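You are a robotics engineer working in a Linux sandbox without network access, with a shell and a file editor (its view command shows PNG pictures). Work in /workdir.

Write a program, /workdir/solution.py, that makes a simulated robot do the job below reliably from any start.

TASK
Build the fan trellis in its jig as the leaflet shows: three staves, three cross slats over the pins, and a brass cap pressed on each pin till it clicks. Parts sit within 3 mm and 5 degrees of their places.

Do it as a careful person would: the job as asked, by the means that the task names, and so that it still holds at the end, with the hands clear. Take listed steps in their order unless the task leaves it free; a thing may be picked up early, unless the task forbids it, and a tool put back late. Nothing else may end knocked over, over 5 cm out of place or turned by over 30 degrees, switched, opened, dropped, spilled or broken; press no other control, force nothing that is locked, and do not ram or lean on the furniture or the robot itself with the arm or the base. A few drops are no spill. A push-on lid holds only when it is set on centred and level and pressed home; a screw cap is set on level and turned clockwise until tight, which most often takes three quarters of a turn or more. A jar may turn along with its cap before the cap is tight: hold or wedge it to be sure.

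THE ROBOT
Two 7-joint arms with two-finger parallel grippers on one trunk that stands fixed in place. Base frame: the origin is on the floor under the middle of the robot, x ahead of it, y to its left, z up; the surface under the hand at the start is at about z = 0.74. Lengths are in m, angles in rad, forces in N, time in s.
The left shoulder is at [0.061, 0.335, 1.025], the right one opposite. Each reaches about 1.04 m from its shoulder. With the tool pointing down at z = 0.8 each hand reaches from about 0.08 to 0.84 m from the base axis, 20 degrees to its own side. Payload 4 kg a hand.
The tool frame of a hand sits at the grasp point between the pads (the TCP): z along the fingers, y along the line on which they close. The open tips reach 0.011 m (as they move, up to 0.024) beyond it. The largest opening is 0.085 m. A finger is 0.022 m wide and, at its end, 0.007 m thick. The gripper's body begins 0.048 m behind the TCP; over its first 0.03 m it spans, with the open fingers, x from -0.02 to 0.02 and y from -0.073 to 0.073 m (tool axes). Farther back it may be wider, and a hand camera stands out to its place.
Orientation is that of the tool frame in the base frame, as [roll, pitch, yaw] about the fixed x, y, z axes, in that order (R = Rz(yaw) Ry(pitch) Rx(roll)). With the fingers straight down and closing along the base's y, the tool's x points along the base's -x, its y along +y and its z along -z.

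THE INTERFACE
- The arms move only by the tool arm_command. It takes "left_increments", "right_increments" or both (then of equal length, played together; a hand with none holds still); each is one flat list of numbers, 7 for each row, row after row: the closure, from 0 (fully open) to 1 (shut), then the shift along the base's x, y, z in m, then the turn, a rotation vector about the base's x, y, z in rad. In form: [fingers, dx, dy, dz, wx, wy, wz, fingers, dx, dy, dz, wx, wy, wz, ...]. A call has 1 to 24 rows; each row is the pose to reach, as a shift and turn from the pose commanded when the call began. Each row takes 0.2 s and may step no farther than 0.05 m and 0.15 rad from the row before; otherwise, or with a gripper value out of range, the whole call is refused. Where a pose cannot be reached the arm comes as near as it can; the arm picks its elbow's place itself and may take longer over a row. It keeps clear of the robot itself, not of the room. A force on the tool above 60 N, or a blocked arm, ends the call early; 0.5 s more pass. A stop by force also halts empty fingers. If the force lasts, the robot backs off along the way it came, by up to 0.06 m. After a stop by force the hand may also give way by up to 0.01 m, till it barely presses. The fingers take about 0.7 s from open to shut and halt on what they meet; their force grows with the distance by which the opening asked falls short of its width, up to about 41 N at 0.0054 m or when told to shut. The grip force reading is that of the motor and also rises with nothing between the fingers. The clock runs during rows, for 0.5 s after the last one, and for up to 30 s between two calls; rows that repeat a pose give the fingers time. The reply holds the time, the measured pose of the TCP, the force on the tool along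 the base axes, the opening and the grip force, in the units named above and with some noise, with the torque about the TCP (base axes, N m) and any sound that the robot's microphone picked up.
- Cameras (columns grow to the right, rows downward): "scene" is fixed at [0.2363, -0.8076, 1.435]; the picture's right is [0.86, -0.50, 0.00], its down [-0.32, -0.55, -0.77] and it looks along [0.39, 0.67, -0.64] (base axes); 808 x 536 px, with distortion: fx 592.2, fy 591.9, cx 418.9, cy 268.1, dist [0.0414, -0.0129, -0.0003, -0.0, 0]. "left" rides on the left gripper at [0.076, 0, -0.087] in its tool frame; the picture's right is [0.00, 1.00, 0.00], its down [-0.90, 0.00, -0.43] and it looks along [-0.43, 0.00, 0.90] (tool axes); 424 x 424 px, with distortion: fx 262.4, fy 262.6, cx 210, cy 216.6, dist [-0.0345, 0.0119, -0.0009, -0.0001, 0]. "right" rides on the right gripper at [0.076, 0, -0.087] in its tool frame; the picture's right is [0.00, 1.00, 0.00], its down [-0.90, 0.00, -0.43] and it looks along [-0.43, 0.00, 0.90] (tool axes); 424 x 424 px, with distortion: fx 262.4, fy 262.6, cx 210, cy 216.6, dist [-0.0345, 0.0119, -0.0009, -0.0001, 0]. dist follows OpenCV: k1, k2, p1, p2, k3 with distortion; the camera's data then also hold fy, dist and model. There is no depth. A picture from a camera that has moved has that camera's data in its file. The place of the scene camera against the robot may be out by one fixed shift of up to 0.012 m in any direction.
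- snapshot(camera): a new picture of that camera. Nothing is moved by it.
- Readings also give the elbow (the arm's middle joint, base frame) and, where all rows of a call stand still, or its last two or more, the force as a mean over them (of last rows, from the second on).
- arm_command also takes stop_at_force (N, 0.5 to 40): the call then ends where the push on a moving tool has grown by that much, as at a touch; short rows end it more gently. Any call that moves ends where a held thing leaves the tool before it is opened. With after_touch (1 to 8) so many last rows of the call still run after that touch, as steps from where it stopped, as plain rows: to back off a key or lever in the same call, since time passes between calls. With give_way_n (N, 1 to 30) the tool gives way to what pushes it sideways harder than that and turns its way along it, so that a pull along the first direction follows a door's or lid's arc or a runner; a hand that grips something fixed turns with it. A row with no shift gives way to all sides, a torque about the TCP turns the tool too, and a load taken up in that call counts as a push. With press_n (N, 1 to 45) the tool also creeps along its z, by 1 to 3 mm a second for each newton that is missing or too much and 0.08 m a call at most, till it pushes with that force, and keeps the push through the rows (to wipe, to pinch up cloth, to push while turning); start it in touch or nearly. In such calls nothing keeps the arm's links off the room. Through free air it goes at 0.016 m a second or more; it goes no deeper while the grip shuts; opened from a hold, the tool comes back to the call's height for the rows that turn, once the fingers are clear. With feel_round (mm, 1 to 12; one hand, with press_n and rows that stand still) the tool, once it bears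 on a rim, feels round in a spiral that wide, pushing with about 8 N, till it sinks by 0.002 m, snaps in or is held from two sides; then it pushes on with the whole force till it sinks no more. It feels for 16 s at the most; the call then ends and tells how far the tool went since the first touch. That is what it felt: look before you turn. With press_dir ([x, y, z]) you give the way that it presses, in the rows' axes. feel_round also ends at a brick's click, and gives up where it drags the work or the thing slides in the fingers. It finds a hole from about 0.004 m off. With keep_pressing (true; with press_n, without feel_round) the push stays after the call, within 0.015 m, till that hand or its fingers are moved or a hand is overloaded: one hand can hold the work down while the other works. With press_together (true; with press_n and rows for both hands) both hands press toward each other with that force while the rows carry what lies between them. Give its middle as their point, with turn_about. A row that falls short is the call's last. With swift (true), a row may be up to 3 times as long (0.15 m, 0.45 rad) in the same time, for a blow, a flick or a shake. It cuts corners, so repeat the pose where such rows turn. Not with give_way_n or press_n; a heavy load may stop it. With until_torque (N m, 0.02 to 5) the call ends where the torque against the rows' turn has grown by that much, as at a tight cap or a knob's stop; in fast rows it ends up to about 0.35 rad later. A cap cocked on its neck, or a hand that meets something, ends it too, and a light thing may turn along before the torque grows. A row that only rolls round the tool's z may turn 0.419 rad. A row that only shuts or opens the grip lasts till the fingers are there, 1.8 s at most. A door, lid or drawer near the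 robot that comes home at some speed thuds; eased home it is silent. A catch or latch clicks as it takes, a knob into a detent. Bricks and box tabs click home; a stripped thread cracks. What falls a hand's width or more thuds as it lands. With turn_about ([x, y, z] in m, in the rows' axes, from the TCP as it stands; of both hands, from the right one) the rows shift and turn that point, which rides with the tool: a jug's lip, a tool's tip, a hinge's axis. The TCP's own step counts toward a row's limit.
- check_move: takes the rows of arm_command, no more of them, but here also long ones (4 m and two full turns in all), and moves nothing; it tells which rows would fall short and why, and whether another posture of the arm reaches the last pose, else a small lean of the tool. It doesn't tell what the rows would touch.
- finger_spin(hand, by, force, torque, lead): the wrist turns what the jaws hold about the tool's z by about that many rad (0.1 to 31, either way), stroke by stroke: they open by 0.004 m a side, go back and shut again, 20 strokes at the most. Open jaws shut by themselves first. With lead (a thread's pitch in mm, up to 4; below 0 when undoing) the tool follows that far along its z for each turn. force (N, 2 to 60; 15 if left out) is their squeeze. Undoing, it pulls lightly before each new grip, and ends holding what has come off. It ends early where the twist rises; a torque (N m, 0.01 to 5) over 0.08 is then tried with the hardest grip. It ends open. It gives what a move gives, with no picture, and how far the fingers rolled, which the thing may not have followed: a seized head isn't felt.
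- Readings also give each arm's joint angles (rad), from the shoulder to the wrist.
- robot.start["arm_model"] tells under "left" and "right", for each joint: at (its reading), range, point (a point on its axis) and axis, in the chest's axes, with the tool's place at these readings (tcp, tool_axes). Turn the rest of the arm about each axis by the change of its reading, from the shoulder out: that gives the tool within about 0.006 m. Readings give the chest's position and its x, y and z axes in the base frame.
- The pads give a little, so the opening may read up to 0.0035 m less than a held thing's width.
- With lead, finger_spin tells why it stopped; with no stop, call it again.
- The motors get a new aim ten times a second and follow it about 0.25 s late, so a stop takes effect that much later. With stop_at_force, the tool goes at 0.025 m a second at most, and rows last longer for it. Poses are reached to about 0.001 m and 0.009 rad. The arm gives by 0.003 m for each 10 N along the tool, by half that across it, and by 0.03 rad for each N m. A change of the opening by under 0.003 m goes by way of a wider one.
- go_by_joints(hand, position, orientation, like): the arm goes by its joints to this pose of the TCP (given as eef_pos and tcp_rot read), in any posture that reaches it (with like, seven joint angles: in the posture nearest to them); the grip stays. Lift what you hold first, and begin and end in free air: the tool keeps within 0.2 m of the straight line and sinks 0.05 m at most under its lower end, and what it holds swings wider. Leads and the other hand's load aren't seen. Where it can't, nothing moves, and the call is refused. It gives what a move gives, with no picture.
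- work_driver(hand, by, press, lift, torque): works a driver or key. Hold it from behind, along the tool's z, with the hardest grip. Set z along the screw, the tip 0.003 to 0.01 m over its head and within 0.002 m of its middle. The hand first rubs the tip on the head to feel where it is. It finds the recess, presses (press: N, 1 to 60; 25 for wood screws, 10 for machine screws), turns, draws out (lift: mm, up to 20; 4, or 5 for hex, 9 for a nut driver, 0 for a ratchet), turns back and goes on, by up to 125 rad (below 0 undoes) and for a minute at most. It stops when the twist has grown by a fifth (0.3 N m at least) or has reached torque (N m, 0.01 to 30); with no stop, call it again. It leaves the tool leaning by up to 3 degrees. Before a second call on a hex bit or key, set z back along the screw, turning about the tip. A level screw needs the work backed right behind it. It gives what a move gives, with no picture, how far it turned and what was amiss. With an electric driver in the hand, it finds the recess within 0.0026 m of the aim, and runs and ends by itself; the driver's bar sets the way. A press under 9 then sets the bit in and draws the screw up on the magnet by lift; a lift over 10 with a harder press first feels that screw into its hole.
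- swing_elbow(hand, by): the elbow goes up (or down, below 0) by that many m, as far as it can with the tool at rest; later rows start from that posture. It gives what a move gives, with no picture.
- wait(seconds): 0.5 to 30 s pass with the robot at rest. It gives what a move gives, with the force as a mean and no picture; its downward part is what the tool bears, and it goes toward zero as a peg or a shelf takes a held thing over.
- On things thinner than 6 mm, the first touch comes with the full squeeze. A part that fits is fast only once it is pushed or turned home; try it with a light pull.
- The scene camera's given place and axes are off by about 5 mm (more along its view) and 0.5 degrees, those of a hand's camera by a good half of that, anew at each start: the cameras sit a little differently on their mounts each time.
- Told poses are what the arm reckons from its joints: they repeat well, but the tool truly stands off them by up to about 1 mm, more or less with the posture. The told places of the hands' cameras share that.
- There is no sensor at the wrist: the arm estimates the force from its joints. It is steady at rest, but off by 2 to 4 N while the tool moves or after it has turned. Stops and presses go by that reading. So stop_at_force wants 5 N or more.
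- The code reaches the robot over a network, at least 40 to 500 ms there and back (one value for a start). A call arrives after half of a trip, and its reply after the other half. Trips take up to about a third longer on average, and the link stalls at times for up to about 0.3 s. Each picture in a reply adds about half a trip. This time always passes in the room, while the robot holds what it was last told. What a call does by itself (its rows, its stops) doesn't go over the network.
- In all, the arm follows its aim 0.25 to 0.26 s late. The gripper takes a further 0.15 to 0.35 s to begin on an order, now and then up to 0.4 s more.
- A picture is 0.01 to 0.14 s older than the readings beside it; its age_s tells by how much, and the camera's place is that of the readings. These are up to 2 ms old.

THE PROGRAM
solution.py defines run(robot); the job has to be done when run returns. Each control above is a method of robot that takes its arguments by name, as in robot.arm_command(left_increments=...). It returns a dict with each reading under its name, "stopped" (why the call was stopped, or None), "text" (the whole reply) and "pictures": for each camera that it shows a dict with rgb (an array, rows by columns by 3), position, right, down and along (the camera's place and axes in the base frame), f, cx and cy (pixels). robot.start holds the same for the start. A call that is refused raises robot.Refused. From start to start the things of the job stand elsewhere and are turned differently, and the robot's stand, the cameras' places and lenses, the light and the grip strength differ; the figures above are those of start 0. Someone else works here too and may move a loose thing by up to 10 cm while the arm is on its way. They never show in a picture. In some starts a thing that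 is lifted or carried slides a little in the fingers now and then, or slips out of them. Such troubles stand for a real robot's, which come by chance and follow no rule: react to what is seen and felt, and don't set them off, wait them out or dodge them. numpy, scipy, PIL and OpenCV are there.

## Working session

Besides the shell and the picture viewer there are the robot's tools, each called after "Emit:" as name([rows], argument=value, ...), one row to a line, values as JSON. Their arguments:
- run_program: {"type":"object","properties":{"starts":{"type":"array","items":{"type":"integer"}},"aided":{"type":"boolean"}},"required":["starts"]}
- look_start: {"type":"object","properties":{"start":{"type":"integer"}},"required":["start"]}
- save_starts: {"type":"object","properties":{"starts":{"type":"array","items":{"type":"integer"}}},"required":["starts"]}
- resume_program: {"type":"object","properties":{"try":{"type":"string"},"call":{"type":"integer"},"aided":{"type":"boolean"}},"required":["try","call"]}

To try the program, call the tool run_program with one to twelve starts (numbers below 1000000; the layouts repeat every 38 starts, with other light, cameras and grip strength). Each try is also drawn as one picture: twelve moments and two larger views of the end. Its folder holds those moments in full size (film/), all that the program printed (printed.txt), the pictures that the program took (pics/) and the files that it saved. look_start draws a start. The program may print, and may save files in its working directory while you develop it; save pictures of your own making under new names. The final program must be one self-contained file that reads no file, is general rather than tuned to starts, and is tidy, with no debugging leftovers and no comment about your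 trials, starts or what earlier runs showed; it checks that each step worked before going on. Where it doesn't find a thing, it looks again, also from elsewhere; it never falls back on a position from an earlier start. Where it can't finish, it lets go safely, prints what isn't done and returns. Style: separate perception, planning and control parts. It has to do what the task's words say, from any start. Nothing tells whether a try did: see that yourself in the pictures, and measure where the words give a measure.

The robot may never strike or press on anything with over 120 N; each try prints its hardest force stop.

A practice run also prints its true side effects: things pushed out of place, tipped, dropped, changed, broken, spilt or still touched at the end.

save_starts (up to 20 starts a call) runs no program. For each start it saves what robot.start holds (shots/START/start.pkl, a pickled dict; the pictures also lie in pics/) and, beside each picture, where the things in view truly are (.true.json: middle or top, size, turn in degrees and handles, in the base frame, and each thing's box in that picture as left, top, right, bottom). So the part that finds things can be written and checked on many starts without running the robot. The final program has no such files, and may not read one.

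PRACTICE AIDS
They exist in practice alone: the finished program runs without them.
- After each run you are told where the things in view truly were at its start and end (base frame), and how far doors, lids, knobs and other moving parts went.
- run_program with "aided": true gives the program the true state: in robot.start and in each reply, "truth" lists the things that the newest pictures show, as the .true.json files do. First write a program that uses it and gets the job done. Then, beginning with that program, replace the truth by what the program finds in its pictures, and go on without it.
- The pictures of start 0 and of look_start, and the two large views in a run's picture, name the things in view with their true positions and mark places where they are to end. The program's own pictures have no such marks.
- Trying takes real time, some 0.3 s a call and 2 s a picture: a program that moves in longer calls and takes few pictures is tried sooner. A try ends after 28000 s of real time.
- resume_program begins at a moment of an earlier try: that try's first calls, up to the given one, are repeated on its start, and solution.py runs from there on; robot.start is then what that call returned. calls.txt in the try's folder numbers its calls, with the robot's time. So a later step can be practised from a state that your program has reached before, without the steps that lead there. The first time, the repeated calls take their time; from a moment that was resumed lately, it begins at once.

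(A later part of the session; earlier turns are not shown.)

```bash
cd /workdir; python dev/meas_pic.py <<'EOF' | cut -c1-62
041_start235 537 98 759 -4 0 0
041_start236 526 -33 759 -1 0 0
041_start237 625 40 759 -90 0 0
041_start238 675 90 759 -90 0 0
041_start239 625 41 759 -90 0 0
041_start240 567 101 759 19 0 0
041_start242 653 -55 759 -90 0 0
041_start243 556 -2 759 -2 0 0
041_start244 625 90 759 -90 0 0
041_start245 551 28 759 -13 0 0
041_start246 666 28 759 87 0 0
041_start259 675 90 759 -90 0 0
EOF
python - <<'EOF'
import glob,cv2,numpy as np
ims=[]
for d in sorted(glob.glob('/workdir/runs/04[01]_*')):
    p=max(glob.glob(d+'/pics/*.png'),key=lambda p:int(p.split('/')[-1].split('_')[0]))
    i=cv2.resize(cv2.imread(p)[:330],(283,220));cv2.putText(i,d[-3:],(3,16),0,0.55,(255,0,255),2);ims.append(i)
cv2.imwrite('/workdir/dev/ends_040_041.png',np.vstack([np.hstack(ims[k:k+6]) for k in range(0,24,6)]))
EOF
cat runs/04[01]_*/printed.txt | sed 's/.*: the held/the held/' | sort | uniq -c; cmp solution.py runs/041_start259/solution.py && echo "final file = tested file"; grep -n "^ *#" solution.py | grep -v "====" ; grep -n "print(\|open(\|import " solution.py
```

```text
041_start235 fit 0.77 yaw -4.1 worst 1.1 mm 0.3 deg [0.8 0.4 0
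041_start236 fit 0.81 yaw -0.9 worst 1.7 mm 0.3 deg [1.  0.5 1
041_start237 fit 0.85 yaw -90.0 worst 1.2 mm 0.4 deg [0.8 0.2 
041_start238 fit 0.83 yaw -89.8 worst 1.4 mm 0.2 deg [0.7 0.5 
041_start239 fit 0.82 yaw -89.8 worst 1.2 mm 0.2 deg [0.7 0.5 
041_start240 fit 0.84 yaw 19.0 worst 1.2 mm 0.4 deg [0.4 0.4 1
041_start242 fit 0.82 yaw -89.6 worst 0.7 mm 0.2 deg [0.2 0.4 
041_start243 fit 0.83 yaw -2.0 worst 1.4 mm 0.2 deg [1.4 0.9 0
041_start244 fit 0.79 yaw -89.7 worst 0.9 mm 0.3 deg [0.6 0.4 
041_start245 fit 0.82 yaw -12.5 worst 0.9 mm 0.2 deg [0.8 0.3 
041_start246 fit 0.82 yaw 87.2 worst 1.8 mm 0.6 deg [0.3 0.9 1
041_start259 fit 0.80 yaw -90.0 worst 1.2 mm 0.8 deg [0.5 1.2 
     24 The trellis is built, and all six caps have clicked home.
      1 left cap of the short slat: the cap has been moved
      1 long slat: the part does not sit right in the fingers
      2 notched stave: the notched stave has been moved
      1 right cap of the long slat: the cap has been moved
      1 right cap of the long slat: the cap is not where it was
      1 right cap of the medium slat: the cap has been moved
      1 right cap of the short slat: the cap is not where it was
      5 the held thing left the tool; the commanded pose is now the measured one
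final file = tested file
22:# GEOMETRY
349:# PERCEPTION
354:# How the four colour channels fall across the outline of each material, from inside to outside,
355:# and how much a change in either direction counts besides.
444:        # An edge is of use if nothing hides either side and something else lies behind it.
460:        # Against the wooden table, pine does not show, and of redwood only the upper edges do.
1186:        # Between the fingers, the shiny cap's outline shows it a little too far from the camera.
1229:# PLANNING
1248:        # The wrist is kept bent one way, so that it never flips over.
1327:    # Heights are known better than places, so room above a level face counts several times.
1401:        # Opened wide, a hand may stand a little out of bounds at either end of its way.
1505:# By how many mm the jaws may open wider than a part, and what that costs.
1507:# Pads that overlap a part by less than this ride up over it as they close.
1677:        # What cannot be righted from where it lies is first fetched out, a cap by any two of its sides.
1733:# CONTROL
1941:    # ---- moving about and looking ----
2053:    # ---- one part ----
2061:            # A slat with both its caps keeps the staves from rolling, so caps go in pairs, the nearer one first.
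2068:                # What lies on top of other things, or nearly in a slot already, comes first.
10:import itertools
11:from collections import Counter
12:from contextlib import suppress
13:from dataclasses import dataclass, replace
14:from functools import lru_cache
16:import cv2
17:import numpy as np
18:from scipy.spatial import ConvexHull, cKDTree
19:from scipy.spatial.transform import Rotation
1931:                print(f"{task}: {setback}")
2375:    print("Not done: " + ", ".join(undone) if undone else "The trellis is built, and all six caps have clicked home.")
```

View /workdir/dev/ends_040_041.png

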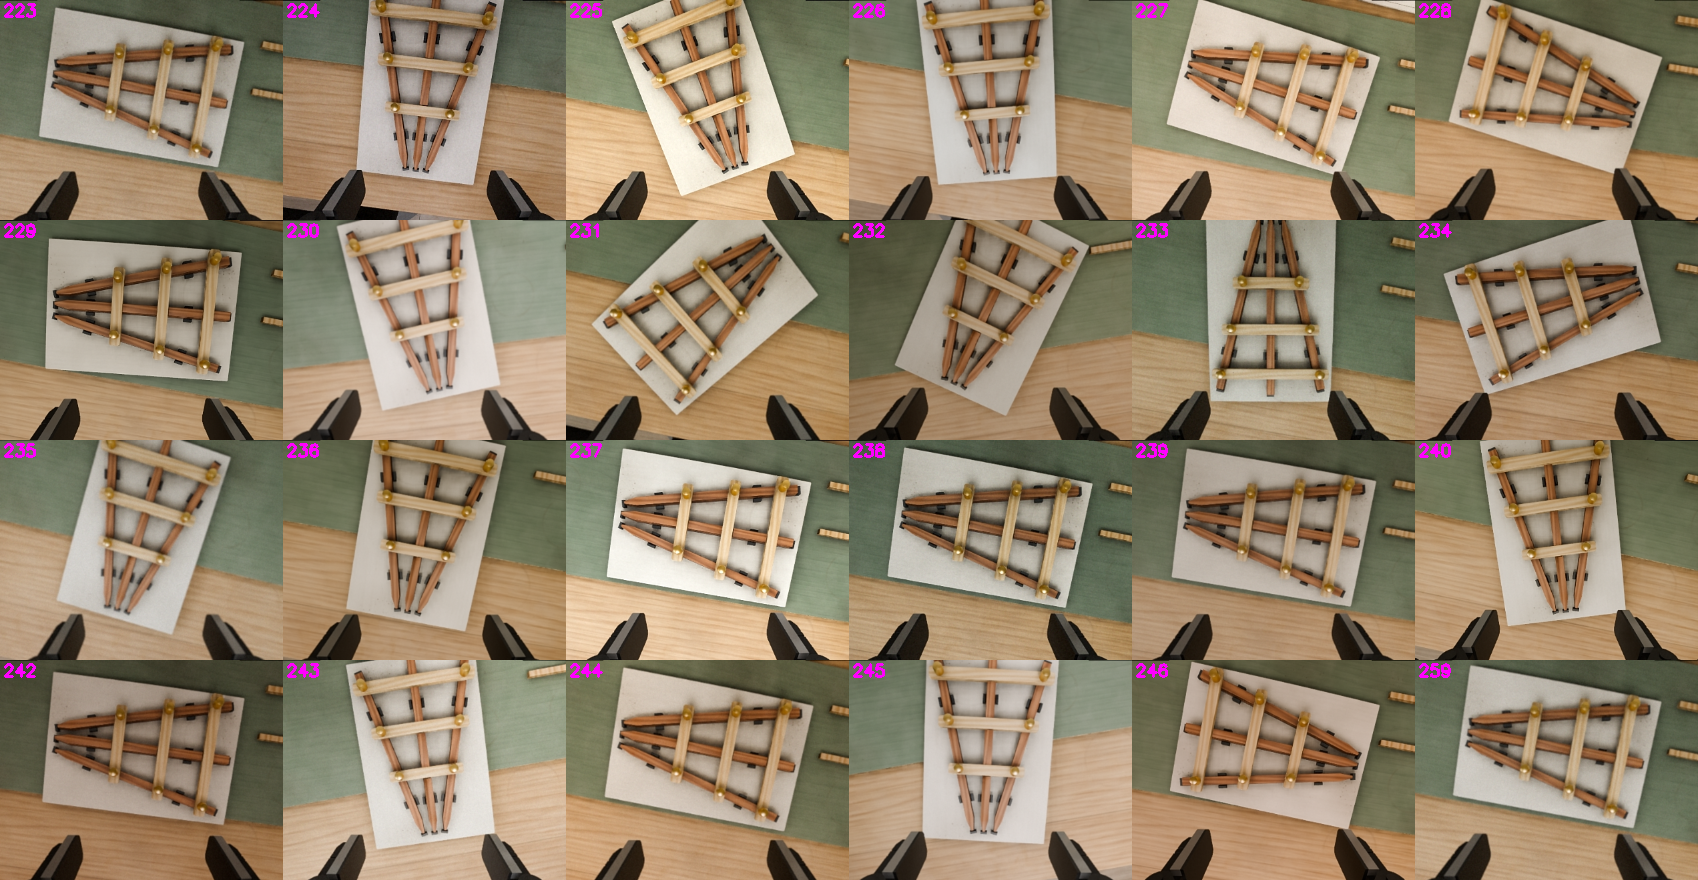

